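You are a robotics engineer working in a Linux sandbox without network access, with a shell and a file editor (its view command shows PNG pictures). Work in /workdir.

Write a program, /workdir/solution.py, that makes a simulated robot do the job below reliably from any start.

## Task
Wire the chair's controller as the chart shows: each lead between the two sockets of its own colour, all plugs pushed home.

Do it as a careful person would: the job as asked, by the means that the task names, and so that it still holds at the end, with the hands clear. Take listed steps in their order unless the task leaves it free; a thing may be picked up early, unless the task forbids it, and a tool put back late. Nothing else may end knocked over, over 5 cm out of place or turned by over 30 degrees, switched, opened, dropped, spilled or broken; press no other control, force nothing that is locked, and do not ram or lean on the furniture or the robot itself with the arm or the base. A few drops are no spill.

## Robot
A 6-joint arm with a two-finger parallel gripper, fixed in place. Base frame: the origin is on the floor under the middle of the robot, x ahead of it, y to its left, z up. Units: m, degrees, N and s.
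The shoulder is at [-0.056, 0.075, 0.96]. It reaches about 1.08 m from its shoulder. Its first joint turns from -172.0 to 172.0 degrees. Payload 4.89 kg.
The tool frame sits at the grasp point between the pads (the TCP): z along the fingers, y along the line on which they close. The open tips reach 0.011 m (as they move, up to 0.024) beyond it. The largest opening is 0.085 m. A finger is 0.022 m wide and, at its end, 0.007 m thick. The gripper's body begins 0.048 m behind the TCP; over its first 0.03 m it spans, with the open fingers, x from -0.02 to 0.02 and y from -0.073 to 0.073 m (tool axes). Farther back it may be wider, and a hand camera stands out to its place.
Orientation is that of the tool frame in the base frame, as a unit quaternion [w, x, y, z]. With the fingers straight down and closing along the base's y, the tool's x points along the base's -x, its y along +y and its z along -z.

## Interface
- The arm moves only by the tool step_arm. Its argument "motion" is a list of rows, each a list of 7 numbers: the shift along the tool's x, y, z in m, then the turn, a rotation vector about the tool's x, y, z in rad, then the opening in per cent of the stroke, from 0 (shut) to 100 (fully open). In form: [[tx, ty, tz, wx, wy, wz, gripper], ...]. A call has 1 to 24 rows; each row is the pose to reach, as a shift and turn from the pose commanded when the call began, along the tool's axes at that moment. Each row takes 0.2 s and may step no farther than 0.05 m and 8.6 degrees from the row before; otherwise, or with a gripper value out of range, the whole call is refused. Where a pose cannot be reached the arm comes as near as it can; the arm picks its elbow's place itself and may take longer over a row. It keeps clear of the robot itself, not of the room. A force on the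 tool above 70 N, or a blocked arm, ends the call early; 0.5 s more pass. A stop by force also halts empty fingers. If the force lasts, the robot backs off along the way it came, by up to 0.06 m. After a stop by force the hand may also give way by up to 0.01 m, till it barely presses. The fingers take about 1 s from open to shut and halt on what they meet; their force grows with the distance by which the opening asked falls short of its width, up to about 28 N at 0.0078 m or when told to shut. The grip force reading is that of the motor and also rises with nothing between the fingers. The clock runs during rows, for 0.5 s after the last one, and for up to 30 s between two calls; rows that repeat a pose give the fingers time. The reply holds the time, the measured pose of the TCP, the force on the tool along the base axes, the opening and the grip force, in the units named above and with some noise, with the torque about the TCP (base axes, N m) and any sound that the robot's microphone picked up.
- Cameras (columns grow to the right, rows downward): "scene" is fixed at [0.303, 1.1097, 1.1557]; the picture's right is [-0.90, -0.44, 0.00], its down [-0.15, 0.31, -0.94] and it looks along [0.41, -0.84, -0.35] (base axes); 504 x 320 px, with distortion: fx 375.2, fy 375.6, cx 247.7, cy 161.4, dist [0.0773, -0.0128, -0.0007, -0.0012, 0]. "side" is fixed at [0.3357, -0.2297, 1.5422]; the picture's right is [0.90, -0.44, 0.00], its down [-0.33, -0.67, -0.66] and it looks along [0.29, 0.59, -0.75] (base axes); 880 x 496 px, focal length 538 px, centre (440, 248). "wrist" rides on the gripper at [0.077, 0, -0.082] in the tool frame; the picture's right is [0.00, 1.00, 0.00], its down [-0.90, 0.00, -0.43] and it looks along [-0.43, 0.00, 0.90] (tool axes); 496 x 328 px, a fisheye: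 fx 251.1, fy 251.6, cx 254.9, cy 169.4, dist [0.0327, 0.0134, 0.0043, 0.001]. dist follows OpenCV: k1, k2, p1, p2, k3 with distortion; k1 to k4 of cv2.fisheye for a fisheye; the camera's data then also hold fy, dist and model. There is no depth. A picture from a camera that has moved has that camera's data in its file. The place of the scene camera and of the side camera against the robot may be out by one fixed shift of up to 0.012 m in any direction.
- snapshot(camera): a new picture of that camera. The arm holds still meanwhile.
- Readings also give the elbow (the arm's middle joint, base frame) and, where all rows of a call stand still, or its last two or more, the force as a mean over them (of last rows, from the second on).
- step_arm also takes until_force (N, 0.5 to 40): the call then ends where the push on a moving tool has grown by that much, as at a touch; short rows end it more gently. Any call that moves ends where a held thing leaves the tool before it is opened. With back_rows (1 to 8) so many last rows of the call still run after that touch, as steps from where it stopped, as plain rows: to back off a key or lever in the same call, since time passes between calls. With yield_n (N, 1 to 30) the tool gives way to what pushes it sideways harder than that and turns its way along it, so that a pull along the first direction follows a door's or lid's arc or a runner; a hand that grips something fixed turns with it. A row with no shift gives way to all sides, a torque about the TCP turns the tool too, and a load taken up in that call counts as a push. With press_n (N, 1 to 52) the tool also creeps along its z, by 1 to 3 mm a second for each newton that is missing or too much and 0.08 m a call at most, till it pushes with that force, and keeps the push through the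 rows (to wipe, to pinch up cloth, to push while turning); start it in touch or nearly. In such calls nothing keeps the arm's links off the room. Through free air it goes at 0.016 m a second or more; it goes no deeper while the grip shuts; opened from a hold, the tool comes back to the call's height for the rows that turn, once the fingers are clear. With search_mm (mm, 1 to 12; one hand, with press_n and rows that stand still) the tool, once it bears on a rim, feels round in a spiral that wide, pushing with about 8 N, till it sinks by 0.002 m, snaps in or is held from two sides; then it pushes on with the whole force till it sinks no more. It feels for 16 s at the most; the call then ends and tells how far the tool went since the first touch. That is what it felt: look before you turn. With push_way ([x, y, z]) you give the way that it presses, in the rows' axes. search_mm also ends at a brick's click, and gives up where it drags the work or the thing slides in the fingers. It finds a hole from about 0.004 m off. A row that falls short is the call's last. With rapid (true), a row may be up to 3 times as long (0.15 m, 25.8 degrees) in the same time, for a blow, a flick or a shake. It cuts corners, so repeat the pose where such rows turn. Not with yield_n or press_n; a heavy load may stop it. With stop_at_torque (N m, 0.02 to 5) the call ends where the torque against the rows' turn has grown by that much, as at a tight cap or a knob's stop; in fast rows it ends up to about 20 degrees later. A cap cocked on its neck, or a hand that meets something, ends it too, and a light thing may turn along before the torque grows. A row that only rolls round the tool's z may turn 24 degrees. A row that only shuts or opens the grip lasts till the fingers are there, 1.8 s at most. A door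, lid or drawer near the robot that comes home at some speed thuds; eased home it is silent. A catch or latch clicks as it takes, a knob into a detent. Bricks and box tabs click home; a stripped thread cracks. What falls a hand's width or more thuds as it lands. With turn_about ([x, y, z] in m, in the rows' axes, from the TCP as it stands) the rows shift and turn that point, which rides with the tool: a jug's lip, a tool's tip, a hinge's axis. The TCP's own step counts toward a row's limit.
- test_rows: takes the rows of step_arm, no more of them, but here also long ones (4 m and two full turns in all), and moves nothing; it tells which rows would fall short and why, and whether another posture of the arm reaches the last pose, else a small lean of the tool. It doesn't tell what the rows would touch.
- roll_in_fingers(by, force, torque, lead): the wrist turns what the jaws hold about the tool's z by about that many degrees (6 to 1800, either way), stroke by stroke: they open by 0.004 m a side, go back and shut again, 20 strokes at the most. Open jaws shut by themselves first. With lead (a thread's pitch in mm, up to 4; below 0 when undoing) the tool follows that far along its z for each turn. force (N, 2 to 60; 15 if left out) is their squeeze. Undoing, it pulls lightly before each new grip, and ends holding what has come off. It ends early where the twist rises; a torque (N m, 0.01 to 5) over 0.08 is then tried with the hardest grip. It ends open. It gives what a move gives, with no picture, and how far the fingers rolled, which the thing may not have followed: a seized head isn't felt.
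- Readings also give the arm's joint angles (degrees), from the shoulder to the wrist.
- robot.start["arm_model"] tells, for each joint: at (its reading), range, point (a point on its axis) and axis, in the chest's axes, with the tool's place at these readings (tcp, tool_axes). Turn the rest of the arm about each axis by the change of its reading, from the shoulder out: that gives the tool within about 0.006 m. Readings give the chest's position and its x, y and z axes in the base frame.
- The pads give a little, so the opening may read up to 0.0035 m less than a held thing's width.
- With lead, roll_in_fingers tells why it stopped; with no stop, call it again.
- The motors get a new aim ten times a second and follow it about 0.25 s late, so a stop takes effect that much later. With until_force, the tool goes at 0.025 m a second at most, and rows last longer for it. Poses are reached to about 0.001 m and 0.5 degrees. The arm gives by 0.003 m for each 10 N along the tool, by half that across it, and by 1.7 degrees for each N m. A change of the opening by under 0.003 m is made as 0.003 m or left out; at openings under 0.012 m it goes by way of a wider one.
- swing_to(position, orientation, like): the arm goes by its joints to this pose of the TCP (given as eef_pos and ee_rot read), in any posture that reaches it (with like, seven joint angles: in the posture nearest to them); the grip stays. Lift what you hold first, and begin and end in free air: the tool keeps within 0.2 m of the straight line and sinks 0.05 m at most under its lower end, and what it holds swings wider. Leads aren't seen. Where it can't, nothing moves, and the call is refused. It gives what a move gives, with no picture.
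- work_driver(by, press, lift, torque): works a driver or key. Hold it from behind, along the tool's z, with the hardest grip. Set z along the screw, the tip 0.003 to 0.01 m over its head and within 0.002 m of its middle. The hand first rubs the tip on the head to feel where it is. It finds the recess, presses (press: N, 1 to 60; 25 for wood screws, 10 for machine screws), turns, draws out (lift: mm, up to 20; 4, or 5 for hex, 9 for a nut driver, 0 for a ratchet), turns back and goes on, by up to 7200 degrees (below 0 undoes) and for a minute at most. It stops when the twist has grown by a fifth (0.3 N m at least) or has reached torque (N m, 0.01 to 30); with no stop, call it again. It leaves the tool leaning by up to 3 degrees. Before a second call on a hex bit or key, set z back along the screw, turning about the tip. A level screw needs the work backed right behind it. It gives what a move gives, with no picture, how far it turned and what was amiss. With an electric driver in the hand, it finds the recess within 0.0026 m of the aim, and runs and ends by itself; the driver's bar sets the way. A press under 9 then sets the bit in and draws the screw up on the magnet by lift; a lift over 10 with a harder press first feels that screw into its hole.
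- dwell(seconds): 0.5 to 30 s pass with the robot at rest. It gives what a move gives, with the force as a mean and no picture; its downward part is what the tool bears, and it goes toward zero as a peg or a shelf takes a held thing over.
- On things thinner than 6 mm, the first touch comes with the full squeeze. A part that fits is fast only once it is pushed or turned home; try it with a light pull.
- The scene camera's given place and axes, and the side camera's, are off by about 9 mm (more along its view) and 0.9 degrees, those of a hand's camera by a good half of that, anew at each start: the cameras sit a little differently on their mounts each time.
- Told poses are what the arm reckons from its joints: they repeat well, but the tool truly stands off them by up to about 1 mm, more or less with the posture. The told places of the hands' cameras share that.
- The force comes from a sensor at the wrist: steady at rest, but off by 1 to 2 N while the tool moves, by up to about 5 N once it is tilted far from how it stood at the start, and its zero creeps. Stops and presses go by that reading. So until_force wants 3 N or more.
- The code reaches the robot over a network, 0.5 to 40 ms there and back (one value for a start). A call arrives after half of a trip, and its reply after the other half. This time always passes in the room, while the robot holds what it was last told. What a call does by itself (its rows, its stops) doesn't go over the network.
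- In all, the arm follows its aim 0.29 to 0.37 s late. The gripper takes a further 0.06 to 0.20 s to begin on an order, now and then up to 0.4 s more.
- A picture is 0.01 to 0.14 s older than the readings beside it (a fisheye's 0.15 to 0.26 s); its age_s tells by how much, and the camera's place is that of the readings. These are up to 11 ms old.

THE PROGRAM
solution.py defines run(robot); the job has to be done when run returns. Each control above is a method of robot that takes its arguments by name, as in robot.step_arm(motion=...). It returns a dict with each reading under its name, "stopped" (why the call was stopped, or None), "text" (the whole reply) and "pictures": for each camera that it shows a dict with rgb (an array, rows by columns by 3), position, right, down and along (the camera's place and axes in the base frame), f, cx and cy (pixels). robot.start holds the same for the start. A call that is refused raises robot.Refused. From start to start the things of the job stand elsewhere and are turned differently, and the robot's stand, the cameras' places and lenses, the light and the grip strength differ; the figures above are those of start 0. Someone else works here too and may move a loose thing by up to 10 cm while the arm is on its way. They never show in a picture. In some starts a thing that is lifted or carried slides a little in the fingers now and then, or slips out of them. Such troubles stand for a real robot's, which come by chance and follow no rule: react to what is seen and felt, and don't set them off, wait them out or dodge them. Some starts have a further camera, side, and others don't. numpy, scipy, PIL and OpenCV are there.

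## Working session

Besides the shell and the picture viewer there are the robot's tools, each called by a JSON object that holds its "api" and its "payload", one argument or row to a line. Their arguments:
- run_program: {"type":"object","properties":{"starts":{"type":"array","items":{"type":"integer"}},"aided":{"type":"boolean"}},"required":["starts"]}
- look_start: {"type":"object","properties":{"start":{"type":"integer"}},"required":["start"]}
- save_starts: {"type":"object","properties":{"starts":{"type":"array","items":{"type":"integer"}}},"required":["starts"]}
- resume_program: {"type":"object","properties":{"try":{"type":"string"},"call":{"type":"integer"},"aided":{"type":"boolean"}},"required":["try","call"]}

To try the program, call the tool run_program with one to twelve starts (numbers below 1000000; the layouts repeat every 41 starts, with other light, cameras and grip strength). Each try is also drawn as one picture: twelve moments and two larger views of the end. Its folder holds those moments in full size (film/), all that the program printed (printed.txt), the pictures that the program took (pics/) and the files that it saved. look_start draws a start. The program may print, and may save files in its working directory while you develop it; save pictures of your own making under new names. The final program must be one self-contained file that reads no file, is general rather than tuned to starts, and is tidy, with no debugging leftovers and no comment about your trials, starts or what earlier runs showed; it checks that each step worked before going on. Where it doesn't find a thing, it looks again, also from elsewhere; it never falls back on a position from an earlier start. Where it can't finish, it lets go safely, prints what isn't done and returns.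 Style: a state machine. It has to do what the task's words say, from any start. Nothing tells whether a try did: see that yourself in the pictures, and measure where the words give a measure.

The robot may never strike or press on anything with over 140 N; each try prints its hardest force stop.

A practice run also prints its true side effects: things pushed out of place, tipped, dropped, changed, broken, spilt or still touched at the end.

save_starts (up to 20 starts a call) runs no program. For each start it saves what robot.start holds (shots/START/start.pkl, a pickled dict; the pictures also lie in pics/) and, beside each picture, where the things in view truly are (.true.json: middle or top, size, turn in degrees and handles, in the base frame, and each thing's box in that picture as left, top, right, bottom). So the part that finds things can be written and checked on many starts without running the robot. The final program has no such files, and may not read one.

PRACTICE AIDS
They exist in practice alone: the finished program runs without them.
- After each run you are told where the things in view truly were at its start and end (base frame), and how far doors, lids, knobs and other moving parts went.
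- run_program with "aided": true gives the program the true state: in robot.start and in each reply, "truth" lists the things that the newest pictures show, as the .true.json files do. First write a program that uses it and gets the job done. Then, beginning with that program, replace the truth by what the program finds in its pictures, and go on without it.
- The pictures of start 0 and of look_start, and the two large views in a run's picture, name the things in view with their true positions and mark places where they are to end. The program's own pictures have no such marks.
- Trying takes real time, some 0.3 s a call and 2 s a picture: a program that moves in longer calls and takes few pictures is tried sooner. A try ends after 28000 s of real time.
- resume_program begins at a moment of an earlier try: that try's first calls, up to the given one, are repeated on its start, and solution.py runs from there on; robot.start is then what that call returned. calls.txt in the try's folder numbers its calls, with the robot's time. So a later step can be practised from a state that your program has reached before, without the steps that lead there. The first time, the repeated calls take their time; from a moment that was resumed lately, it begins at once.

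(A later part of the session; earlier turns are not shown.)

```bash
cd /workdir && cat src/f_arm.py src/y_debug.py; cat runs/042_start33/printed.txt; ls runs/042_start33 runs/042_start33/pics | tail -50; cat t23.py
```

```text
# ---------------------------------------------------------------- the arm

class Reach:
    """How far the arm is from full stretch, worked out from its joint axes."""

    def __init__(self, start):
        model = start['arm_model']
        points = np.array(model['point']) + start['chest position']
        axes = np.array(model['axis'])
        tcp, along = np.array(model['tcp']) + start['chest position'], np.array(model['tool_axes'][2])
        normal = axes[1]

        def in_plane(v):
            return np.linalg.norm(v - (v @ normal) * normal)

        wrist = points[5] + ((points[6] - points[5]) @ axes[5]) * axes[5]
        self.base = np.array([*points[0][:2], points[1][2]])
        self.stretch = in_plane(points[3] - points[1]) + in_plane(points[4] - points[3])
        self.tool = (tcp - wrist) @ along
        self.aside = (wrist - self.base) @ normal
        self.link = (wrist - points[4]) @ unit(np.cross(along, normal))

    def facing(self, place, axes):
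        """The hand's heading and its part that the wrist has to make; neither jumps within the wrist's range."""
        bearing = heading_of(place - self.base)
        wrist = wrapped(heading_of(axes[:, 1]) - 90 - bearing)
        return bearing + wrist, wrist

    def spare(self, place, axes):
        """By how many metres the arm could stretch further at this pose of the tool; less than 0 if out of reach."""
        if abs(self.facing(place, axes)[1]) > WRIST_TURN:
            return -1.0
        wrist = place - self.tool * axes[:, 2] - self.base
        radius = max(np.hypot(wrist[0], wrist[1]), abs(self.aside))
        angle = np.arctan2(wrist[1], wrist[0]) - np.arcsin(self.aside / radius)
        normal = np.array([-np.sin(angle), np.cos(angle), 0.0])
        end = wrist - self.aside * normal - self.link * unit(np.cross(axes[:, 2], normal))
        return self.stretch - np.linalg.norm(end)


class Arm:
    """Moves the tool to poses given in the base frame and keeps the newest readings."""

    def __init__(self, robot):
        self.robot = robot
        self.reach = Reach(robot.start)
        self.mount = np.zeros(6)
        self.opening = STROKE
        self.snapped = False  # a plug was heard to latch
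        self.tugged = False   # a lead caught on something, or a plug was heard to pop out
        self.note(robot.start)

    def note(self, reply):
        self.reply = reply
        self.place = np.array(reply['eef_pos'], float)
        w, x, y, z = reply['ee_rot']
        self.axes = Rotation.from_quat([x, y, z, w]).as_matrix()
        self.force = np.array(reply.get('mean force', reply['contact_force']), float)
        self.width = reply['gripper_width']
        self.stopped = reply['stopped']
        for line in reply['text'].splitlines():
            if line.startswith('heard'):
                self.snapped = 'pop' not in line and (self.snapped or 'snap' in line)
                self.tugged |= 'pop' in line

    def send(self, poses, **options):
        """One call through these poses, each a place and axes in the base frame; whether the last was reached."""
        grip = 100 * self.opening / STROKE
        rows = [[*map(float, (place - self.place) @ self.axes),
                 *map(float, rotvec(self.axes.T @ axes)), grip] for place, axes in poses]
        self.note(self.robot.step_arm(motion=rows, **options))
        log_move(self, poses[-1], options)  #D
        place, axes = poses[-1]
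        return (not self.stopped and np.linalg.norm(place - self.place) < 0.006
                and np.linalg.norm(rotvec(self.axes.T @ axes)) < 0.07)

    def swing(self, place, axes):
        """By how many degrees the hand turns about the vertical on its way to a pose: never through the back."""
        return self.reach.facing(place, axes)[0] - self.reach.facing(self.place, self.axes)[0]

    def halfway(self, place, axes):
        """The pose midway to this one."""
        half = turn('z', self.swing(place, axes) / 2)
        tilt = rotvec((half @ half @ self.axes).T @ axes)
        return (self.place + place) / 2, half @ self.axes @ from_rotvec(tilt / 2)

    def move(self, place, axes=None, step=0.045, rest=1, **options):
        """Go straight to a pose, easing in and out; False if the robot stopped short."""
        axes = self.axes if axes is None else axes
        shift, twist = place - self.place, rotvec(axes @ self.axes.T)
        rows = int(max(np.linalg.norm(shift) / step, np.linalg.norm(twist) / 0.14)) + 1
        if rows > 20 or abs(self.swing(place, axes)) > 120:
            return (self.move(*self.halfway(place, axes), step, 0, **options)
                    and self.move(place, axes, step, rest, **options))
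        shares = np.cumsum([0.5] + [1.0] * (rows - 1) + [0.5] + [0.0] * rest) / rows
        return self.send([(self.place + s * shift, from_rotvec(s * twist) @ self.axes) for s in shares], **options)

    def tow(self, place, axes):
        """Take a lead to a pose; False if it catches on the way.

        The force reading drifts as the hand turns, so a wide turn is made in parts."""
        if np.linalg.norm(rotvec(axes @ self.axes.T)) > 0.3:
            return self.tow(*self.halfway(place, axes)) and self.tow(place, axes)
        free = self.move(place, axes, rest=0, until_force=SNAG)
        self.tugged |= not free
        return free

    def shift(self, by, **options):
        return self.move(self.place + by, **options)

    @property
    def tip(self):
        return self.place + TIP_REACH * self.axes[:, 2]

    def within_reach(self, place, heading, lean):
        """This pose for looking; leaning further forward, and then drawn in, if the arm is too short for it."""
        while lean < 45 and self.reach.spare(place, hand(heading, lean)) < 0.01:
            lean += 3
        axes = hand(heading, lean)
        short = np.clip(0.005 - self.reach.spare(place, axes), 0, 0.03)
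        return place - short * unit((place - self.reach.base) * [1, 1, 0]), axes

    def rise(self, height):
        """Bring the fingertips up to this height at least."""
        return self.tip[2] > height - 0.005 or self.shift((height - self.tip[2]) * UP, rest=0)

    def travel(self, place, axes, height):
        """Go to a pose with the fingertips no lower than this height on the way across."""
        below = height - (place + TIP_REACH * axes[:, 2])[2]
        return (self.rise(height) and (below < 0.005 or self.move(place + below * UP, axes, rest=0))
                and self.move(place, axes))

    def grip(self, opening):
        self.opening = opening
        return self.send([(self.place, self.axes)] * 3)

    def look(self):
        reply = self.robot.snapshot(camera='wrist')
        log_look(self, reply, caller())  #D
        return View(reply['pictures']['wrist'], self.mount)




import pickle, time
SHOTS = []
LOG = []
T0 = time.time()
SKIP = ('time_s', 'eef_pos', 'ee_rot', 'contact_force', 'moment', 'gripper_width', 'finger_force', 'joint angles', 'elbow', 'chest position', 'chest axes', 'mean force')
CALLS = [0]
ECHO = [False]
def fmt(x):
    if isinstance(x, (np.ndarray, float, np.floating)) and np.asarray(x).dtype.kind == 'f':
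        return np.array2string(np.round(x, 4), max_line_width=300, suppress_small=True)
    return str(x)
def log(*a):
    LOG.append(' '.join(fmt(x) for x in a))
    if ECHO[0]: print(LOG[-1])
def log_move(arm, pose, options):
    L = arm.reply; CALLS[0] += 1
    extra = [l for l in L['text'].split('\n') if l.split(':')[0] not in SKIP and not l.startswith('joints allow')]
    log('    mv', CALLS[0], 't', L['time_s'], L['eef_pos'], 'err', np.round((arm.place - pose[0]) * 1e3, 1), np.round(np.degrees(rotvec(arm.axes @ pose[1].T)), 1), 'F', np.round(arm.force, 1), 'w', L['gripper_width'], options or '', extra or '')
TRUTH = [None]
def caller():
    import sys
    n = sys._getframe(2).f_code.co_name
    return dict(overview='top', approach='hover', align='held', look_at='seat').get(n, n)
def peek(arm, tag):
    if PEEK: log_look(arm, arm.robot.snapshot(camera='wrist'), tag)
PEEK = True
def log_look(arm, reply, tag):
    CALLS[0] += 1
    TRUTH[0] = (reply.get('truth') or []) + ((TRUTH[0] or []) if tag == 'top' and SHOTS and SHOTS[-1]['tag'] == 'top' else [])
    SHOTS.append(dict(pic=reply['pictures']['wrist'], truth=reply.get('truth'), tag=tag, place=arm.place, axes=arm.axes, mount=arm.mount.copy(), width=arm.width, call=CALLS[0]))
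    log('    look', len(SHOTS) - 1, tag, 'call', CALLS[0])
EXTRA = {}
def dump():
    pickle.dump(dict(shots=SHOTS, extra=EXTRA), open('shots.pkl', 'wb'))
    log('real time', round(time.time() - T0))
    open('log.txt', 'w').write('\n'.join(LOG) + '\n')
def dbg(*a):
    log('  #', *a)

def true_plugs(truth):
    return [Plug(t['name'].split()[0], np.array(t['centre']), turn('z', t['yaw'] + 90) @ turn('y', 90 - t['tilt'])) for t in truth or [] if 'plug' in t['name']]
def truth_err(plug):
    T = [p for p in true_plugs(TRUTH[0]) if p.colour == plug.colour]
    if not T: return ''
    t = min(T, key=lambda p: np.linalg.norm(p.place - plug.place))
    return 'err ' + fmt(np.round((plug.place - t.place) @ t.axes * 1e3, 1)) + fmt(np.round(np.degrees(rotvec(t.axes.T @ plug.axes)), 1))
A green plug was missed by the fingers.
A green plug was missed by the fingers.
A green plug lay awkwardly and had to be moved by its cord.
A green plug was missed by the fingers.
A green plug was missed by the fingers.
A green plug lay awkwardly and had to be moved by its cord.
A green plug is not where it was seen.
A green plug is not where it was seen.
A green plug lay awkwardly and had to be moved by its cord.
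All leads are wired.
518_wrist.json
518_wrist.png
520_wrist.json
520_wrist.png
522_wrist.json
522_wrist.png
524_wrist.json
524_wrist.png
526_wrist.json
526_wrist.png
528_wrist.json
528_wrist.png
530_wrist.json
530_wrist.png
545_wrist.json
545_wrist.png
547_wrist.json
547_wrist.png
549_wrist.json
549_wrist.png
551_wrist.json
551_wrist.png
554_wrist.json
554_wrist.png
568_wrist.json
568_wrist.png
572_wrist.json
572_wrist.png
583_wrist.json
583_wrist.png
585_wrist.json
585_wrist.png
587_wrist.json
587_wrist.png
590_wrist.json
590_wrist.png
592_wrist.json
592_wrist.png
594_wrist.json
594_wrist.png
596_wrist.json
596_wrist.png
598_wrist.json
598_wrist.png
600_wrist.json
600_wrist.png
602_wrist.json
602_wrist.png
604_wrist.json
604_wrist.png
# replay seat looks
from t7 import *
import glob
R=[]
for a in sys.argv[1:]:
  for d in sorted(glob.glob('runs/'+a)):
    D=pickle.load(open(d+'/shots.pkl','rb')); S=D['shots']
    row=Row(D['extra']['row']['places']); row.sockets=[Socket(c,p) for c,p in D['extra']['row']['sockets']]
    for k,s in enumerate(S):
        if s['tag']!='seat': continue
        so=min(row.sockets,key=lambda x:abs(x.place[1]-s['place'][1]-0.035*s['axes'][0,1]*-1)); T=[t for t in true_plugs(s['truth']) if np.linalg.norm(t.place-so.place)<0.025]
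        if not T: continue
        f=locate_seated(so,View(s['pic'],s['mount']),row); t=T[0]
        tg=(round(t.place[0]/0.05)*0.05-t.place[0])*1e3; th=(t.heading+90)%180-90
        if f: g,h=(row.before(f.place)-SEATED)*1e3,f.heading-row.heading; R.append([g-tg,h-th,f.score])
        if not f or abs(g)>1.5 or abs(h)>3 or abs(th)>2: print(d,k,so.colour,f and (round(f.score,2),round(g,1),round(h,1)),'true',round(tg,1),round(th))
R=np.array(R); print(len(R),R.mean(0).round(2),R.std(0).round(2))
```

```bash
cd /workdir && cat src/e_grasp.py; cat rep.sh ins.sh; python3 build.py && echo built
```

```text
# ---------------------------------------------------------------- choosing a grasp

PICK_OPENING = 0.028
CORD_OPENING = 0.016
BOOT_OPENING = 0.011
LEANS = (20, 14, 26, 32, 37, 41, 44)        # of the fingers toward the plug's nose; the first is preferred
LOW = np.arange(CORD_RADIUS, 0.013, 0.003)  # heights at which a cord lies on the bench
ALOFT = np.arange(0.015, 0.05, 0.003)       # and at which it lies on a plug or hangs over it
SLANT = 5                                   # the most that a plug is meant to go in sideways, in degrees
PUSH_REACH = 0.004                          # reach to spare for the push home
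CANT = 28                                   # the most that the hand rolls with a plug, in degrees
HOIST = 0.07                                # how high a plug is lifted by its cord
BLOCKED = 3.0                               # cost from which a grasp is not tried
CAMERA = np.array([0.077, 0.0, -0.082])     # in the tool's axes


def hand_points(opening):
    """Points that outline the fingers, the knuckles and the camera, in the tool's axes."""
    points = []
    for z, inner, outer, deep in ((TIP_REACH, 0.0, FINGER_THICKNESS, 0.011), (0.012, 0.0, 0.008, 0.011),
                                  (0.0, 0.0, 0.009, 0.011), (-0.012, 0.0, 0.014, 0.013),
                                  (-0.024, 0.0, 0.032, 0.018), (-0.036, 0.01, 0.043, 0.02),
                                  (-0.05, 0.01, 0.052, 0.02), (-0.07, 0.01, 0.056, 0.02)):
        points += [(x, side * (opening / 2 + y), z) for x in (-deep, 0, deep) for side in (-1, 1)
                   for y in (inner, outer)]
    return np.concatenate([points, CAMERA + 0.02 * np.concatenate([np.eye(3), -np.eye(3)])])


class Grasp:
    """A pose of the open hand round a plug or cord, with the fingertips at a given height."""

    def __init__(self, middle, axes, floor, opening):
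        self.axes, self.opening = axes, opening
        drop = FINGER_WIDTH / 2 * abs(axes[2, 0]) + (opening / 2 + FINGER_THICKNESS) * abs(axes[2, 1])
        self.tip = np.array([*middle[:2], floor + drop])
        self.place = self.tip - TIP_REACH * axes[:, 2]
        self.up = unit(UP - axes[2, 1] * axes[:, 1])  # the way down to it lies in the fingers' plane
        self.cost = self.cover = 0.0  # cover is the part of the cost that is due to cords over the plug
        self.entry = np.zeros(3)      # where the hand comes down, from the grasp
        self.to_plug = None           # for a cord: where the plug will lie, from the fingertips

    def moved(self, shift):
        """The same pose, shifted."""
        other = copy.copy(self)
        other.tip, other.place = self.tip + shift, self.place + shift
        return other


class Hold:
    """Where a plug sits in the fingers."""

    def __init__(self, plug, place, axes):
        self.colour = plug.colour
        self.offset, self.axes = (plug.place - place) @ axes, axes.T @ plug.axes

    def centred(self):
        """The same once the shutting fingers have brought the plug in line with them."""
        ahead = unit(self.axes[:, 0] * [1, 0, 1])
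        self.offset = self.offset * [1, 0, 1]
        self.axes = np.array([ahead, [0, 1, 0], np.cross(ahead, [0, 1, 0])]).T
        return self

    def plug(self, place, axes):
        return Plug(self.colour, place + axes @ self.offset, axes @ self.axes, 'held')

    def tool_pose(self, place, axes):
        """The tool's pose that puts the plug at this pose."""
        tool_axes = axes @ self.axes.T
        return place - tool_axes @ self.offset, tool_axes

    def nose_pose(self, nose, heading):
        """The tool's pose that holds the plug level at this heading, with the tip of its nose here."""
        axes = turn('z', heading)
        return self.tool_pose(nose - NOSE[1, 0] * axes[:, 0], axes)


class Scene:
    """The bench as last seen; judges where the hand can go."""

    def __init__(self, row, reach, views):
        self.row, self.reach = row, reach
        self.plugs = find_plugs(views, row)
        self.seated = [seated_plug(socket, row) for socket in row.sockets if socket.filled]
        self.views, self.maps = [], []
        for view in views:
            self.add(view)

    def add(self, view):
        self.views.append(view)
        self.maps.append(cord_maps(view, self.row, self.plugs + self.seated))

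    def crowding(self, points, colours):
        """How surely a cord is at each point: one view must show it and all must allow it."""
        wanted = [COLOURS.index(colour) for colour in colours]
        allowed, shown = 1.0, 0.0
        for view, maps in zip(self.views, self.maps):
            pixels = view.project(points)
            inside = view.inside(pixels)[..., None]
            if inside.any():
                allows, shows = (view.sample(image, pixels, cv2.INTER_NEAREST)[..., wanted] for image in maps)
                allowed, shown = np.minimum(allowed, np.where(inside, allows, 1)), np.maximum(shown, shows * inside)
        return (np.minimum(allowed, shown) * np.ones(points.shape[:-1] + (1,))).max(-1)

    def clearance(self, grasp, target):
        """Least gap between the hand, on its way down to a grasp, and the units and other plugs."""
        row = self.row
        points = grasp.place + hand_points(grasp.opening) @ grasp.axes.T
        gaps = [np.maximum(row.before(points), points[:, 2] - row.bench - UNIT_HEIGHT).min() - 0.003,
                points[-6:, 2].min() - row.bench - 0.005]
        swept = points + np.arange(0, 0.06, 0.006)[:, None, None] * grasp.up
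        whole = BODY + [[-0.01, 0, 0], [0.01, 0, 0]]
        for other in self.plugs + self.seated:
            if np.linalg.norm(other.place - grasp.place) < 0.17 and np.linalg.norm(other.place - target.place) > 0.015:
                gaps.append(box_distance((swept - other.place) @ other.axes, whole).min())
        return min(gaps)

    def cords_at(self, middle, heading, xs, ys, heights, colours=COLOURS):
        """The area, in square centimetres, that cords at these heights cover of a patch of the bench."""
        cells = grid(np.arange(*xs, 0.002), np.arange(*ys, 0.002), (0,)) @ turn('z', heading).T
        points = [*middle[:2], self.row.bench] + cells + np.array(heights)[:, None, None] * UP
        return 0.04 * ramp(self.crowding(points, colours).max(0), 0.4, 0.8).sum()

    def cords_round(self, plug, along):
        """How much cord lies on the bench where the fingers would stand, and how much above it."""
        xs, flanks = (along - 0.012, along + 0.012), ((-0.023, -0.011), (0.013, 0.025))
        low = sum(self.cords_at(plug.place, plug.heading, xs, ys, LOW) for ys in flanks)
        high = sum(self.cords_at(plug.place, plug.heading, xs, ys, ALOFT) for ys in flanks)
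        return low, high + self.cords_at(plug.place, plug.heading, xs, (-0.010, 0.011), ALOFT, plug.other_colours)

    def over_nose(self, plug):
        """How much cord of other leads lies over the plug's nose."""
        return self.cords_at(plug.place, plug.heading, (0.006, 0.026), (-0.016, 0.017), ALOFT, plug.other_colours)

    def spare_at(self, hold, socket, slant=0):
        """The reach that is left when a plug held like this is home; less than 0 if the hand is in the way."""
        row = self.row
        place, axes = hold.nose_pose(socket.place + NOSE_DEPTH * row.into, row.heading + slant)
        points = place + hand_points(PLUG_WIDTH) @ axes.T
        clear = row.before(points[points[:, 2] < row.bench + UNIT_HEIGHT]).min() > 0.001
        return self.reach.spare(place, axes) if clear else -1.0

    def slant_for(self, hold, socket, most=SLANT):
        """The least turn off the socket's line at which the arm can push home a plug held like this; or None."""
        slants = sorted(range(-most, most + 1), key=abs)
        return next((slant for slant in slants if self.spare_at(hold, socket, slant) > PUSH_REACH), None)

    def plug_grasp(self, plug, socket):
        """The plainest grasp of a plug that is clear, within reach and fit for its socket; or None."""
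        best = None
        pitch = turn('y', -np.degrees(np.arcsin(plug.axes[2, 0])))
        cant = np.clip(0.7 * plug.roll, -CANT, CANT) * (20 < abs(plug.roll) < 65)  # toward a plug on its edge
        for along, penalty in ((-0.005, 0.0), (-0.009, 0.2), (-0.013, 0.6)):
            low, high = self.cords_round(plug, along)
            rise = 0.0055 if low > 0.08 else 0.0012
            floor = self.row.bench + 0.0005 if cant else max(plug.underside + 0.0012, self.row.bench + rise)
            cover = BLOCKED * min(high / 0.25, 1.5)
            for lean, yaw, roll in itertools.product(LEANS, (0, -12, 12, -24, 24), (0, -10, 10, -18, 18)):
                cost = penalty + 0.3 * (low > 0.08) + cover + abs(lean - 20) / 30 + abs(yaw) / 20 + abs(roll) / 10
                if best and cost >= best.cost:
                    continue
                axes = turn('z', plug.heading + yaw) @ turn('x', cant + roll) @ pitch @ hand(0, lean)
                opening = PICK_OPENING + 0.00045 * abs(yaw) + 0.00025 * abs(roll)
                grasp = Grasp(plug.place + along * plug.axes[:, 0], axes, floor, opening)
                hold = Hold(plug, grasp.place, axes).centred()
                spare = self.spare_at(hold, socket)
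                slant = self.slant_for(hold, socket) if spare > -0.012 else None
                if slant is not None and self.reach.spare(grasp.place, axes) > 0.004:
                    room = self.clearance(grasp, plug)
                    cramped = 1.5 * ramp(room, 0.018, 0.003) * (cover > BLOCKED)  # a cord brushed aside needs room
                    grasp.cover = cover + cramped
                    grasp.cost = (cost + cramped + 0.4 * ramp(spare, 0.018, 0.008) + abs(slant) / 8
                                  + max(0.003 - room, 0) / 0.001)
                    grasp.info = dict(cant=round(float(cant)), slant=float(slant), along=along, lean=lean, yaw=yaw, roll=roll, low=round(float(low), 2), high=round(float(high), 2))  #D
                    if not best or grasp.cost < best.cost:
                        best = grasp
        return best

    def way_in(self, plug, grasp):
        """For a plug under a cord: where the hand can come down freely, to brush that cord aside; or None.

        Along the plug the fingers pass at its flanks, and across it they pass over its top."""
        along = (grasp.tip - plug.place) @ plug.axes[:, 0]
        options = []
        for ahead, aside in grid(np.arange(-5, 3) * 0.015, np.arange(-3, 4) * 0.015):
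            shift = turn('z', plug.heading) @ [ahead, aside, 0]
            low, high = self.cords_round(plug.moved(shift), along)
            high += self.over_nose(plug.moved(shift))
            entry = shift + (PLUG_HEIGHT + 0.001 if aside else 0.001) * UP
            steps = [grasp.moved(entry - share * shift) for share in (0, 0.33, 0.67)]
            if high < 0.25 and all(min(self.clearance(step, plug), self.reach.spare(step.place, step.axes)) > 0.002
                                   for step in steps):
                options.append((6 * high + (0.7 if aside else 2 * low) + 20 * np.linalg.norm(shift), entry))
        dbg('way in', len(options), options and min(options, key=lambda option: option[0]))  #D
        return min(options, key=lambda option: option[0])[1] if options else None

    def cord_grasp(self, plug, cord, tries):
        """A clear grasp of the cord near its plug, farther back the more tries have failed; or None."""
        row, best = self.row, None
        patch = grid(np.arange(-0.012, 0.013, 0.003), np.arange(-0.008, 0.009, 0.002), (0,))
        for k in range(2, 25):
            point, ahead = cord[k], unit(cord[k - 2] - cord[k + 2])
            if abs(ahead[2]) > 0.75 or cord_shown(plug.colour, cord[None, k:k + 3], self.views).mean() < 0.5:
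                continue
            heading, floor = heading_of(ahead), max(row.bench + 0.0006, point[2] - 0.014)
            heights = floor - row.bench + np.r_[LOW, ALOFT]
            beside = sum(self.cords_at(point, heading, (-0.013, 0.013), ys, heights)
                         for ys in ((-0.017, -0.005), (0.007, 0.019)))
            between = sum(cord_shown(colour, point + patch[None] @ turn('z', heading).T, self.views).mean()
                          for colour in plug.other_colours if colour != 'white')
            between += 0.3 * self.cords_at(point, heading, (-0.013, 0.013), (-0.005, 0.006), heights,
                                           plug.other_colours)
            for lean, back in itertools.product((10, 0, 20, 30), (0, 180)):
                grasp = Grasp(point, hand(heading + back, lean), floor, CORD_OPENING)
                facing = abs(wrapped(heading + back - row.heading))
                room = self.clearance(grasp, plug)
                if self.reach.spare(grasp.place, grasp.axes) > 0.004 and facing < 120 and room > -0.003:
                    grasp.cost = (4 * beside + 40 * between + abs(k - 3 - 4 * (tries % 3)) / 8 + abs(lean - 10) / 40
                                  + facing / 200 + max(0.003 - room, 0) / 0.001)
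                    grasp.to_plug = (k * LINK - BOOT[1, 0]) * unit(ahead * [1, 1, 0])
                    grasp.info = dict(k=k, lean=lean, back=back, z=round(float(point[2] - row.bench), 3), cords=round(float(beside), 2), between=round(float(between), 3))  #D
                    if not best or grasp.cost < best.cost:
                        best = grasp
        return best

    def way_out(self, plug, grasp):
        """The hand's poses that take a plug, held by its cord, to where the fingers have room round it.

        The plug is hoisted nose down, so that other cords slide off it, and laid down farther back;
        one that points away from the units is turned toward them. The way across leads
        that are plugged in is avoided, for a tug pulls them out."""
        row = self.row
        anchors = [s.place for s in row.sockets if s.colour == plug.colour and s.filled]
        plugged = [s.colour for s in row.sockets if s.colour != plug.colour and s.filled]
        heading = heading_of(grasp.to_plug)
        facing = wrapped(heading - row.heading)
        left = turn('z', heading)[:, 1]

        def landing(move):
            return Grasp(grasp.tip + move[:3], turn('z', move[3]) @ grasp.axes, row.bench + 0.005, CORD_OPENING)

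        def cost(move):
            shift, down = move[:3], landing(move)
            there = Plug(plug.colour, down.tip + turn('z', move[3]) @ grasp.to_plug, turn('z', heading + move[3]))
            low, high = self.cords_round(there, -0.005)
            near = [np.linalg.norm(p.place - there.place) for p in self.plugs if p is not plug]
            crossed = self.cords_at(grasp.tip, heading_of(shift), (0.01, np.linalg.norm(shift) + 0.015),
                                    (-0.012, 0.013), np.r_[LOW, ALOFT], set(plugged)) if plugged else 0
            return (10 * high + 1.5 * low + 3 * crossed
                    + 10 * np.linalg.norm(shift) + 8 * abs(shift @ left)
                    + max(abs(facing + move[3]) - 60, 0) / 10 + abs(move[3]) / 60
                    + 100 * max(0.055 - min(near, default=1), 0)
                    + 100 * max(0.075 - row.before(there.place), row.before(there.place) - 0.23, 0)
                    + 100 * sum(max(np.linalg.norm(a - there.place) - 0.3, 0) for a in anchors)
                    + 500 * max(0.003 - self.clearance(down, plug), 0)
                    + 200 * max(0.01 - self.reach.spare(down.place, down.axes), 0))

        turns = [0] if abs(facing) < 60 else -np.sign(facing) * np.array([0, 35, 70])
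        moves = grid((-0.04, -0.055, -0.07, -0.09, -0.11), np.arange(-0.06, 0.061, 0.015), (0,), turns)
        moves[:, :3] = moves[:, :3] @ turn('z', row.heading + np.clip(facing, -60, 60)).T
        move = min(moves, key=cost)
        dbg('way out', move, cost(move))  #D
        way = []
        for share, height, tipped in ((0.3, HOIST, 0.5), (0.7, HOIST, 0.5)):
            for tip in np.linspace(tipped, -0.3, 9):
                axes = turn('z', share * move[3]) @ from_rotvec(tip * left) @ grasp.axes
                up = Grasp(grasp.tip + share * move[:3], axes, max(grasp.tip[2], row.bench + height), 0.0)
                if self.reach.spare(up.place, axes) > 0.01:
                    break
            way.append(up)
        return [(pose.place, pose.axes) for pose in way + [landing(move)]]

    def way_over(self, plug, grasp):
        """The hand's pose that tips a plug, gripped where it lies on its side, past its balance."""
        tipped = [from_rotvec(roll * plug.axes[:, 0]) @ grasp.axes for roll in (-0.85, 0.85)]
        poses = [Grasp(grasp.tip, axes, self.row.bench + 0.012, PICK_OPENING) for axes in tipped]
        pose = max(poses, key=lambda p: min(self.reach.spare(p.place, p.axes), self.clearance(p, plug)))
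        return pose.place, pose.axes


def cover_cost(sockets, plugs, row):
    """How badly a lead that hangs between these two sockets would lie in the way of these plugs."""
    a, b = (row.along(socket.place) for socket in sockets)
    half = abs(b - a) / 2
    deep = np.sqrt(max(2 * (0.975 * CORD_LENGTH / np.pi) ** 2 - half ** 2, 0))
    t = np.linspace(0, np.pi, 40)
    along = np.r_[a, b, (a + b) / 2 + half * np.cos(t) * (1 + 0.25 * np.sin(t))]
    before = np.r_[0.02, 0.02, 0.04 + 0.9 * deep * np.sin(t)]
    cost = 0.0
    for plug in plugs:
        gap = np.hypot(along - row.along(plug.place), before - row.before(plug.place))
        cost += (np.exp(-(gap / 0.035) ** 2) * np.where(before < 0.09, 2, 1)).max()
    return cost


def next_colours(plugs, row):
    """The unfinished colours, in the order that leaves the fewest plugs under finished leads."""
    sockets = {c: [s for s in row.sockets if s.colour == c] for c in COLOURS}
    left = [c for c in COLOURS if not all(s.filled for s in sockets[c])]
    costs = {(a, b): cover_cost(sockets[a], [p for p in plugs if p.colour == b], row) for a in left for b in left}
    order = min(itertools.permutations(left), key=lambda o: sum(costs[pair] for pair in itertools.combinations(o, 2)))
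    return sorted(order, key=lambda c: not any(s.filled for s in sockets[c]))


#!/bin/bash
# summary of a batch: setbacks in order
for d in runs/$1_start*; do
 echo "== ${d#runs/} $(tail -1 $d/printed.txt | cut -c1-80) | $(grep -m1 -o 'misfit [0-9.]*' $d/log.txt) | gap $(grep -o "'gap', [-0-9.]*" $d/log.txt | cut -d' ' -f2 | sort -n | sed -n '1p;$p' | tr '\n' ' ')"
 grep -n 'FAIL\|Traceback\|Error\|REFUSED\|search gap\|withdrawn\|seat.*None\|DROPPED\|STATE follow_cord' $d/log.txt | sed 's/ *# //; s/FAIL //; s/\.[0-9][0-9]* *.*//; s/STATE //' | tr '\n' ';' | cut -c1-900; echo
done
#!/bin/bash
for d in runs/$1_start*; do echo == $d; grep '# slant\|# probe\|# push\|# search\|# chosen\|FAIL\|# grasp\|# in hand\|STATE check_all\|# seat' $d/log.txt | sed '/STATE check_all/,$d' | sed "s/  # //; s/chosen \([a-z]*\).*/\n\1/; s/grasp.*along.: -0.0*\([0-9]*\), .lean.: \([0-9]*\).*/L\2\/\1/; s/in hand.*err \[ *\([-0-9.]*\) .*/e\1/; s/seat [a-z]* ([0-9.]*, 'gap', \([-0-9.]*\), \([-0-9.]*\),.*/SEAT \1 \2/; s/\(\.[0-9]\)[0-9]*/\1/g; s/ gap//; s/ \[ *\([-0-9]*\).*/ F\1/; s/ False//; s/True/SNAP/" | tr '\n' ';' | sed 's/;;/\n/g' | cut -c1-300; echo; done
built
```

{"api": "run_program", "payload": {
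  "starts": [33],
  "aided": true
}}

```text
start 33: the program ran to its end; ended at 604 s after 414 calls; force stops 0; side effects: none; picture: runs/043_start33/film.png
truly, at the start (base frame, m): red lead middle [0.633, 0.356, 0.748]; red plug middle [0.753, 0.298, 0.747], turned -73.0 degrees; red plug middle [0.723, 0.397, 0.747], turned -73.0 degrees; blue lead middle [0.562, 0.461, 0.744]; blue plug middle [0.659, 0.367, 0.748], turned -112.0 degrees; blue plug middle [0.693, 0.466, 0.747], turned -111.0 degrees; yellow lead middle [0.662, 0.192, 0.743]; yellow plug middle [0.786, 0.238, 0.747], turned -93.0 degrees; yellow plug middle [0.781, 0.134, 0.747], turned -93.0 degrees; green lead middle [0.561, 0.099, 0.743]; green plug middle [0.651, 0.197, 0.747], turned -66.0 degrees; green plug middle [0.693, 0.1, 0.747], turned -66.0 degrees; white lead middle [0.69, -0.244, 0.743]; white plug middle [0.766, -0.135, 0.747], turned -58.0 degrees; white plug middle [0.821, -0.223, 0.747], turned -58.0 degrees
truly, at the end (base frame, m): red lead middle [0.754, 0.379, 0.765]; red plug middle [0.85, 0.285, 0.782], turned -90.0 degrees; red plug middle [0.85, 0.396, 0.782], turned -90.0 degrees; blue lead middle [0.754, 0.389, 0.769]; blue plug middle [0.85, 0.243, 0.782], turned -91.0 degrees; blue plug middle [0.85, 0.536, 0.782], turned -90.0 degrees; yellow lead middle [0.737, 0.077, 0.761]; yellow plug middle [0.85, 0.158, 0.782], turned -89.0 degrees; yellow plug middle [0.85, 0.036, 0.782], turned -90.0 degrees; green lead middle [0.746, 0.073, 0.764]; green plug middle [0.85, 0.2, 0.782], turned -89.0 degrees; green plug middle [0.85, -0.058, 0.782], turned -91.0 degrees; white lead middle [0.747, -0.016, 0.767]; white plug middle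 [0.85, 0.116, 0.782], turned -90.0 degrees; white plug middle [0.85, -0.15, 0.782], turned -90.0 degrees; limit switch middle [1.143, 0.659, 0.753], turned -92.0 degrees
A yellow plug is no longer seen in its socket.
All leads are wired.
0 604
```

```bash
cd /workdir && ./ins.sh 043; grep -n 'pop\|STATE check_all\|STATE scan\|chosen\|# seat' runs/043_start33/log.txt | cut -c1-250; cat t20.py; cat t7.py
```

```text
== runs/043_start33
;yellow;L20/5;e0.2;slant 0;probe 2.2;push -0.0 SNAP F-28;SEAT 0.1 0.3
yellow;L20/5;e0.8;slant 0;probe 3.8;push -0.3 SNAP F-31;SEAT 0.2 0.1
red;L20/5;e1.3;slant 0;probe 1.9;push -0.0 SNAP F-29;SEAT -0.1 -0.4
red;L20/5;e1.5;slant 0;probe 8.5;push -0.2 SNAP F-4;push -0.0 SNAP F-2;SEAT -0.9 0.0
green;L20/9;e1.6;slant 0;probe 2.9;push -1.0 SNAP F-32;SEAT -0.6 0.3;

25:STATE scan 24.
47:  # chosen yellow ('[0.7824 0.1329 0.7464]', -4) to [0.8608 0.0348 0.7817]
84:  # seat yellow (0.83, 'gap', 0.1, 0.3, 'err [ 0.7 -0.2 -0.2][0.  0.1 0.2]')
85:STATE scan 74.5
106:  # chosen yellow ('[0.7894 0.2361 0.7464]', 8) to [0.8608 0.1578 0.7816]
143:  # seat yellow (0.68, 'gap', 0.2, 0.1, 'err [ 0.6 -0.1 -0.3][-0.   0.1  0.1]')
144:STATE scan 121.7
164:  # chosen red ('[0.7543 0.2972 0.7464]', 17) to [0.8609 0.2839 0.7816]
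201:  # seat red (0.8, 'gap', -0.1, -0.4, 'err [ 0.9 -0.8 -0.3][ 0.3 -0.3 -0.4]')
202:STATE scan 166.1
221:  # chosen red ('[0.7239 0.3969 0.7463]', 17) to [0.8608 0.395  0.7817]
259:  # seat red (0.88, 'gap', -0.9, 0.0, 'err [ 1.8 -0.6 -0.2][-0.2 -1.9 -0. ]')
260:STATE scan 212.
278:  # chosen green ('[0.6946 0.0992 0.7463]', 27) to [ 0.8607 -0.0582  0.7817]
295:    mv 160 t 247.9 [0.8052, -0.0584, 0.8259] err [-0.1 -0.2 -1. ] [0.1 0.1 0. ] F [-0.7  0.7 -1.7] w 0.0199 {'until_force': 4.5} ['heard: pop']
316:  # seat green (0.91, 'gap', -0.6, 0.3, 'err [ 1.3 -0.1 -0.3][ 0.1 -0.9  0.3]')
317:STATE scan 261.9
318:STATE check_all 261.9
321:  # seat white None
324:  # seat green (0.93, 'gap', -0.4, 0.1, 'err [ 1.1  0.1 -0.3][-0.1 -0.9  0. ]')
327:  # seat yellow None
330:  # seat yellow None
333:  # seat yellow None
336:  # seat white None
339:  # seat yellow (0.7, 'gap', 0.4, 1.3, 'err [ 0.5 -0.2 -0.3][-0.1  0.7  0.3]')
342:  # seat green None
345:  # seat blue None
348:  # seat red (0.74, 'gap', -0.4, -0.2, 'err [ 1.2 -0.5 -0.3][-0.  -0.7 -0.2]')
351:  # seat red (0.89, 'gap', -0.6, 0.1, 'err [ 1.6 -0.8 -0.2][-0.  -1.5  0.1]')
354:  # seat blue None
355:STATE scan 283.1
373:  # chosen green ('[0.7771 0.0402 0.7464]', -4) to [0.8609 0.1998 0.7817]
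410:  # seat green (0.82, 'gap', -0.2, 0.3, 'err [ 1.   0.  -0.2][-0.  -0.6  0.3]')
411:STATE scan 331.7
428:  # chosen yellow ('[0.8424 0.0261 0.7464]', 40) to [0.8608 0.0348 0.7817]
465:  # seat yellow (0.83, 'gap', -0.4, 0.3, 'err [ 1.2 -1.  -0.2][-0.   0.6  0.2]')
466:STATE scan 375.2
482:  # chosen blue ('[0.6751 0.3749 0.7463]', -19) to [0.8608 0.2419 0.7817]
524:  # seat blue (0.73, 'gap', -0.5, -0.1, 'err [ 1.3 -1.  -0.2][-0.  -1.5 -0.1]')
525:STATE scan 428.1
540:  # chosen blue ('[0.7041 0.4651 0.7463]', 51) to [0.861  0.5349 0.7817]
581:  # seat blue (0.79, 'gap', 0.1, -0.0, 'err [ 0.8 -0.6 -0.2][-0.2 -1.4 -0. ]')
582:STATE scan 477.6
596:  # chosen white ('[ 0.7674 -0.1363  0.7464]', 32) to [0.8608 0.1158 0.7816]
651:  # seat white (0.9, 'gap', -0.1, 0.3, 'err [ 0.9 -0.9 -0.2][-0.1  0.7  0.3]')
652:STATE scan 538.3
665:  # chosen white ('[ 0.8196 -0.2038  0.7463]', -59) to [ 0.8607 -0.1502  0.7817]
705:  # seat white (0.9, 'gap', 0.1, 0.2, 'err [ 0.6 -0.3 -0.2][-0.   1.1  0.2]')
706:STATE scan 586.5
707:STATE check_all 586.5
710:  # seat white (0.91, 'gap', 0.1, 0.3, 'err [ 0.6 -0.2 -0.2][0.  1.3 0.3]')
713:  # seat green (0.94, 'gap', -0.1, -0.4, 'err [ 0.8 -0.2 -0.3][0.3 0.5 0.6]')
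716:  # seat yellow (0.85, 'gap', 0.4, 0.2, 'err [ 0.4 -0.7 -0.2][-0.1  1.3  0.2]')
719:  # seat white (0.9, 'gap', -0.1, 0.5, 'err [ 0.9  0.2 -0.2][-0.1  0.5  0.4]')
722:  # seat yellow (0.68, 'gap', 0.7, 1.0, 'err [ 0.1 -0.4 -0.3][-0.   0.9 -0. ]')
725:  # seat green (0.83, 'gap', -0.0, 0.5, 'err [ 0.8 -0.1 -0.2][-0.1 -0.5 -0.6]')
728:  # seat blue (0.7, 'gap', -0.2, -1.0, 'err [ 1.  -0.6 -0.3][-0.1 -0.5  0. ]')
731:  # seat red (0.74, 'gap', -0.3, 0.4, 'err [ 1.1 -0.7 -0.3][-0.4 -0.9  0.3]')
734:  # seat red (0.9, 'gap', -1.0, 0.2, 'err [ 1.9 -0.8 -0.2][ 0.1 -1.4  0.2]')
737:  # seat blue (0.79, 'gap', -0.3, -0.2, 'err [ 1.2 -0.7 -0.2][ 0.1 -1.5 -0.2]')
# t20.py DIR look look ... : sheet of whole pictures
from t7 import *
D=pickle.load(open(sys.argv[1]+'/shots.pkl','rb')); S=D['shots']
ims=[]
for k in sys.argv[2:]:
    im=np.array(S[int(k)]['pic']['rgb']).copy(); cv2.putText(im,'%s %s'%(k,S[int(k)]['tag']),(3,14),0,0.5,(255,255,0),1); ims.append(im)
sheet(ims,'tmp/a.png',3,scale=1)
from lib import *
import pickle,time,sys
from devlib import sheet
def load(d):
    D=pickle.load(open(d+'/shots.pkl','rb')); S=D['shots']
    V=[]
    for s in S:
        v=View(s['pic'],s['mount']); v.s=s; v.T=true_plugs(s['truth']); V.append(v)
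    return D,V
def err(p,T):
    T=[t for t in T if t.colour==p.colour]
    if not T: return np.full(6,999.)
    t=min(T,key=lambda t:np.linalg.norm(t.place-p.place))
    return np.r_[(p.place-t.place)@t.axes*1e3,np.degrees(rotvec(t.axes.T@p.axes))]
if __name__=='__main__':
    D,V=load('runs/008_start1')
    row=Row(D['extra']['row']['places'])
    tops=[v for v in V if v.s['tag']=='top']
    for k in (0,3,27,45):
        t=time.time(); P=find_plugs(tops[k:k+3],row); T=sum([v.T for v in tops[k:k+3]],[])
        print('scan',k,round(time.time()-t,1),len(set(tuple(t.place) for t in T if t.place[2]<0.77)))
        for p in P: print('  ',p.colour,round(p.score,2),p.place.round(3),err(p,T).round(1))
```

```bash
cd /workdir && cat src/c_sockets.py | sed -n 1,227p; cat runs/042_start33/pics/604_wrist.json; echo; ls runs/042_start33/pics/*.png | wc -l; ls runs/042_start33/pics/ | head -30; head -30 runs/042_start33/calls.txt | cut -c1-200
```

```text
# ---------------------------------------------------------------- sockets

# Shares of red, green and blue in the frames' inks.
FRAME_INKS = {'red': (0.53, 0.26, 0.21), 'blue': (0.16, 0.31, 0.53), 'yellow': (0.45, 0.41, 0.14),
              'green': (0.21, 0.53, 0.26), 'white': (0.32, 0.35, 0.33)}


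def socket_template(step, rim):
    """Zero-mean pattern of a socket's frame, and the band that it covers: the frame and a rim."""
    width, height, stroke = FRAME
    nu, nv = int((width / 2 + rim) / step) + 1, int((height / 2 + rim) / step) + 1
    u, v = np.meshgrid(np.arange(-nu, nu + 1) * step, np.arange(-nv, nv + 1) * step)
    out = np.maximum(abs(u) - width / 2, abs(v) - height / 2)
    ink = np.clip((stroke / 2 - abs(out + stroke / 2)) / step + 0.5, 0, 1)
    ink = cv2.GaussianBlur(np.maximum(ink, 0.8 * (v > LABEL_FOOT)), (0, 0), 0.7)
    band = np.clip(np.minimum(rim - out, out + stroke + 0.0013) / step + 0.5, 0, 1)
    pattern = (ink - (ink * band).sum() / band.sum()) * band
    return (pattern / np.linalg.norm(pattern)).astype(np.float32), band.astype(np.float32)


def match_front(view, middle, across, spans, step, rim=0.004):
    """Match the socket's print on an upright plane, within +-spans of the point middle.

    Returns the contrast and the correlation for each place tried, and these places."""
    pattern, band = socket_template(step, rim)
    half_v, half_u = (n // 2 for n in pattern.shape)
    nu, nv = int(spans[0] / step) + half_u, int(spans[1] / step) + half_v
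    u, v = np.meshgrid(np.arange(-nu, nu + 1) * step, np.arange(-nv, nv + 1) * step)
    points = middle + u[..., None] * across + v[..., None] * UP
    pixels = view.project(points)
    front = view.sample(view.image, pixels, cv2.INTER_CUBIC) - 100
    front = 1.6 * front - front.mean(-1, keepdims=True)  # hue counts for more than brightness

    def correlate(image, kernel):
        return cv2.matchTemplate(np.ascontiguousarray(image), kernel, cv2.TM_CCORR)

    contrast = np.sqrt(sum(correlate(front[..., k], pattern) ** 2 for k in range(3)))
    spread = correlate((front ** 2).sum(-1), band) - sum(
        correlate(front[..., k], band) ** 2 for k in range(3)) / band.sum()
    whole = correlate(1 - view.inside(pixels).astype(np.float32), band) < 0.5
    score = whole * contrast / np.sqrt(np.maximum(spread, 0) + 30 * band.sum())
    return contrast, score, points[half_v:-half_v, half_u:-half_u]


def spot_sockets(view, height):
    """Rough places of all that looks like a socket at this height, the best first."""
    spots = []
    for ahead in np.arange(0.15, 0.62, 0.012):
        middle = np.array([view.place[0] + ahead, view.place[1], height])
        _, score, points = match_front(view, middle, np.array([0.0, 1.0, 0.0]),
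                                       (min(1.7 * ahead, 0.65), 0.006), 0.0013)
        peaks = (score > 0.62) & (score == ndimage.maximum_filter(score, (21, 21)))
        spots += zip(score[peaks], points[peaks])
    kept = []
    for score, point in sorted(spots, key=lambda s: -s[0]):
        point = view.place + (point - view.place) * (height - view.place[2]) / (point[2] - view.place[2])
        if all(np.linalg.norm(point - other) > 0.03 for _, other in kept):
            kept.append((score, point))
    return kept


def sockets_in_line(spots):
    """The places of those spots that make the best straight row facing the robot."""
    scores = np.array([s for s, _ in spots])
    points = np.array([p for _, p in spots]).reshape(-1, 3)
    best = np.zeros(len(spots), bool)
    for a, b in itertools.combinations(points[:12], 2):
        way = unit(b - a)
        near = abs((points - a) @ np.cross(way, UP)) < 0.008
        if abs(way[1]) > 0.85 and (scores[near] ** 3).sum() > (scores[best] ** 3).sum():
            best = near
    return points[best]


class Socket:
    """A socket, and how the work on it has gone so far."""

    def __init__(self, colour, place):
        self.colour, self.place = colour, place
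        self.filled = False
        self.tries = 0        # setbacks of any kind
        self.doubts = 0       # close looks that did not find the plug where it was expected
        self.misses = 0       # grasps of the plug that were of no use
        self.latched = 0      # firm pushes since it latched


class Row:
    """The upright front of the row of units and the sockets in it."""

    def __init__(self, places):
        self.places = places
        self.sockets = []
        self.align()

    def align(self):
        self.middle = self.places.mean(0)
        slope = np.polyfit(self.places[:, 1], self.places[:, 0], 1)[0]
        self.into = unit(np.array([1.0, -slope, 0.0]))
        self.across = np.cross(UP, self.into)
        self.heading = heading_of(self.into)
        self.axes = turn('z', self.heading)
        self.bench = self.middle[2] - SOCKET_HEIGHT

    def point(self, across=0.0, before=0.0, above=0.0):
        return self.middle + across * self.across - before * self.into + above * UP

    def before(self, points):
        """Distance of points in front of the units."""
        return (self.middle - points) @ self.into

    def along(self, points):
        return (points - self.middle) @ self.across

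    def collect(self, views):
        """Take as sockets what these close views show of them, at the depth where they agree."""
        scores, eyes, sights, owners = [], [], [], []
        for k, view in enumerate(views):
            spots = []
            for depth in np.arange(-0.03, 0.031, 0.01):
                middle = self.point(self.along(view.place), depth)
                _, score, points = match_front(view, middle, self.across, (0.17, 0.012), 0.001)
                peaks = (score > 0.6) & (score == ndimage.maximum_filter(score, (35, 35)))
                spots += zip(score[peaks], unit(points[peaks] - view.place))
            kept = []
            for score, sight in sorted(spots, key=lambda s: -s[0]):
                if all(np.linalg.norm(sight - other) > 0.1 for other in kept):
                    kept.append(sight)
                    scores.append(score), eyes.append(view.place), sights.append(sight), owners.append(k)
        if not scores:
            return False
        scores, eyes, sights, owners = map(np.array, (scores, eyes, sights, owners))

        def hits(depth):
            return eyes + sights * ((self.before(eyes) - depth) / (sights @ self.into))[:, None]

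        def agreement(depth):
            gaps = np.linalg.norm(hits(depth)[:, None] - hits(depth), axis=-1)
            return (np.exp(-(gaps / 0.004) ** 2) * (owners[:, None] != owners)) @ scores ** 2

        depth = max(np.arange(-0.04, 0.04, 0.001), key=lambda d: agreement(d) @ scores ** 2)
        merit, points = scores ** 2 + agreement(depth), hits(depth)
        level = np.median(points[np.argsort(-merit)[:9], 2])
        places = []
        for k in np.argsort(-merit):
            if abs(points[k, 2] - level) < 0.004 and all(np.linalg.norm(points[k] - p) > 0.03 for p in places):
                places.append(points[k])
        if len(places) < 2 * len(COLOURS):
            return False
        self.places = np.array(places)
        self.align()
        return True

    def find_frame(self, view, place, span):
        """The exact middle of a frame near this place, or None."""
        sight = place - view.place
        if np.linalg.norm(sight) > 0.3 or unit(sight) @ self.into < 0.5:
            return None
        step = 0.00025 if span < 0.004 else 0.0005
        contrast, score, points = match_front(view, place, self.across, (span, span), step, 0.0014)
        fit = contrast * (score > 0.9 * score.max())
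        j, i = np.unravel_index(fit.argmax(), fit.shape)
        if score[j, i] < 0.6 or not (0 < j < fit.shape[0] - 1 and 0 < i < fit.shape[1] - 1):
            return None

        def vertex(a, b, c):
            return step * np.clip(0.5 * (a - c) / min(a + c - 2 * b, -1e-6), -1, 1)

        return (points[j, i] + vertex(*contrast[j, i - 1:i + 2]) * self.across
                + vertex(*contrast[j - 1:j + 2, i]) * UP)

    def adjust(self, views, mount):
        """Fit the sockets' places and the camera's mount (changed in place) to all views.

        Returns the typical misfit in pixels."""
        for span in (0.012, 0.006, 0.002):
            found = [[self.find_frame(view, place, span) for place in self.places] for view in views]
            real = np.any([[f is not None for f in frames] for frames in found], axis=0)
            seen = []
            for view, frames in zip(views, found):
                frames = list(itertools.compress(frames, real))
                which = [k for k, f in enumerate(frames) if f is not None]
                if which:
                    seen.append((view, which, view.project(np.array([frames[k] for k in which]))))
            if len(seen) < 4 or real.sum() < 2 * len(COLOURS):
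                return np.inf
            self.places = self.places[real]

            def misfit(x):
                places = x[6:].reshape(-1, 3)
                errors = []
                for view, which, pixels in seen:
                    view.remount(x[:6])
                    errors.append((view.project(places[which]) - pixels).ravel())
                line = np.polyval(np.polyfit(places[:, 1], places[:, 0], 1), places[:, 1])
                return np.concatenate(errors + [(places[:, 0] - line) / 0.001, x[:3] / 0.02, x[3:6] / 0.03,
                                                (places[:, 2] - places[:, 2].mean()) / 0.001])

            fit = least_squares(misfit, np.r_[mount, self.places.ravel()], loss='soft_l1', f_scale=0.5,
                                x_scale=0.001, max_nfev=25)
            mount[:] = fit.x[:6]
            for view in views:
                view.remount(mount)
            self.places = fit.x[6:].reshape(-1, 3)
            self.align()
        return float(np.median(abs(fit.fun[:2 * sum(len(which) for _, which, _ in seen)])))

    def name_colours(self, views):
        """Give each colour the two sockets whose frames match it best; False if one is doubtful."""
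        width, height, stroke = FRAME
        run = np.linspace(-0.007, 0.007, 8)[:, None]
        ring = np.concatenate([run * UP + side * (width - stroke) / 2 * self.across for side in (-1, 1)]
                              + [run * self.across + side * (height - stroke) / 2 * UP for side in (-1, 1)])
        inks = []
        for place in self.places:
            near = sorted(views, key=lambda v: np.linalg.norm(v.place - place))
            view = next((v for v in near if self.find_frame(v, place, 0.002) is not None), near[0])
            inks.append(np.median(view.sample(view.image, view.project(place + ring[None]))[0], 0))
        shares = np.array(inks) / np.sum(inks, axis=1, keepdims=True)
        wanted = [colour for colour in COLOURS for _ in range(2)]
        misfit = np.linalg.norm(shares[:, None] - [FRAME_INKS[colour] for colour in wanted], axis=-1)
        chosen, named = linear_sum_assignment(misfit)
        self.sockets = [Socket(wanted[n], self.places[k]) for k, n in zip(chosen, named)]
        self.sockets.sort(key=lambda socket: self.along(socket.place))
        dbg('inks', misfit[chosen, named], [s.colour for s in self.sockets])  #D
        return misfit[chosen, named].max() < 0.17


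{"position": [0.7348, 0.5347, 0.9199], "right": [-0.0005, 1.0, -0.0027], "down": [0.7923, 0.0021, 0.6101], "along": [0.6101, -0.0017, -0.7923], "f": 251.1, "cx": 254.9, "cy": 169.4, "fy": 251.6, "dist": [0.0327, 0.0134, 0.0043, 0.001], "model": "fisheye", "age_s": 0.163}
153
000_scene.json
000_scene.png
000_side.json
000_side.png
000_wrist.json
000_wrist.png
002_wrist.json
002_wrist.png
005_wrist.json
005_wrist.png
007_wrist.json
007_wrist.png
009_wrist.json
009_wrist.png
012_wrist.json
012_wrist.png
014_wrist.json
014_wrist.png
016_wrist.json
016_wrist.png
019_wrist.json
019_wrist.png
021_wrist.json
021_wrist.png
024_wrist.json
024_wrist.png
028_wrist.json
028_wrist.png
030_wrist.json
030_wrist.png
1 2.1 s step_arm
2 2.1 s snapshot
3 5.1 s step_arm
4 5.1 s snapshot
5 7.0 s step_arm
6 7.1 s snapshot
7 9.0 s step_arm
8 9.0 s snapshot
9 10.9 s step_arm
10 10.9 s snapshot
11 12.8 s step_arm
12 12.9 s snapshot
13 15.4 s step_arm
14 15.4 s snapshot
15 18.5 s step_arm
16 18.6 s snapshot
17 21.1 s step_arm
18 21.1 s snapshot
19 23.8 s step_arm
20 23.8 s snapshot
21 26.3 s step_arm
22 28.8 s step_arm
23 28.8 s snapshot
24 30.9 s step_arm
25 30.9 s snapshot
26 33.0 s step_arm
27 33.1 s snapshot
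28 35.2 s step_arm
29 35.2 s snapshot
30 42.7 s step_arm
```

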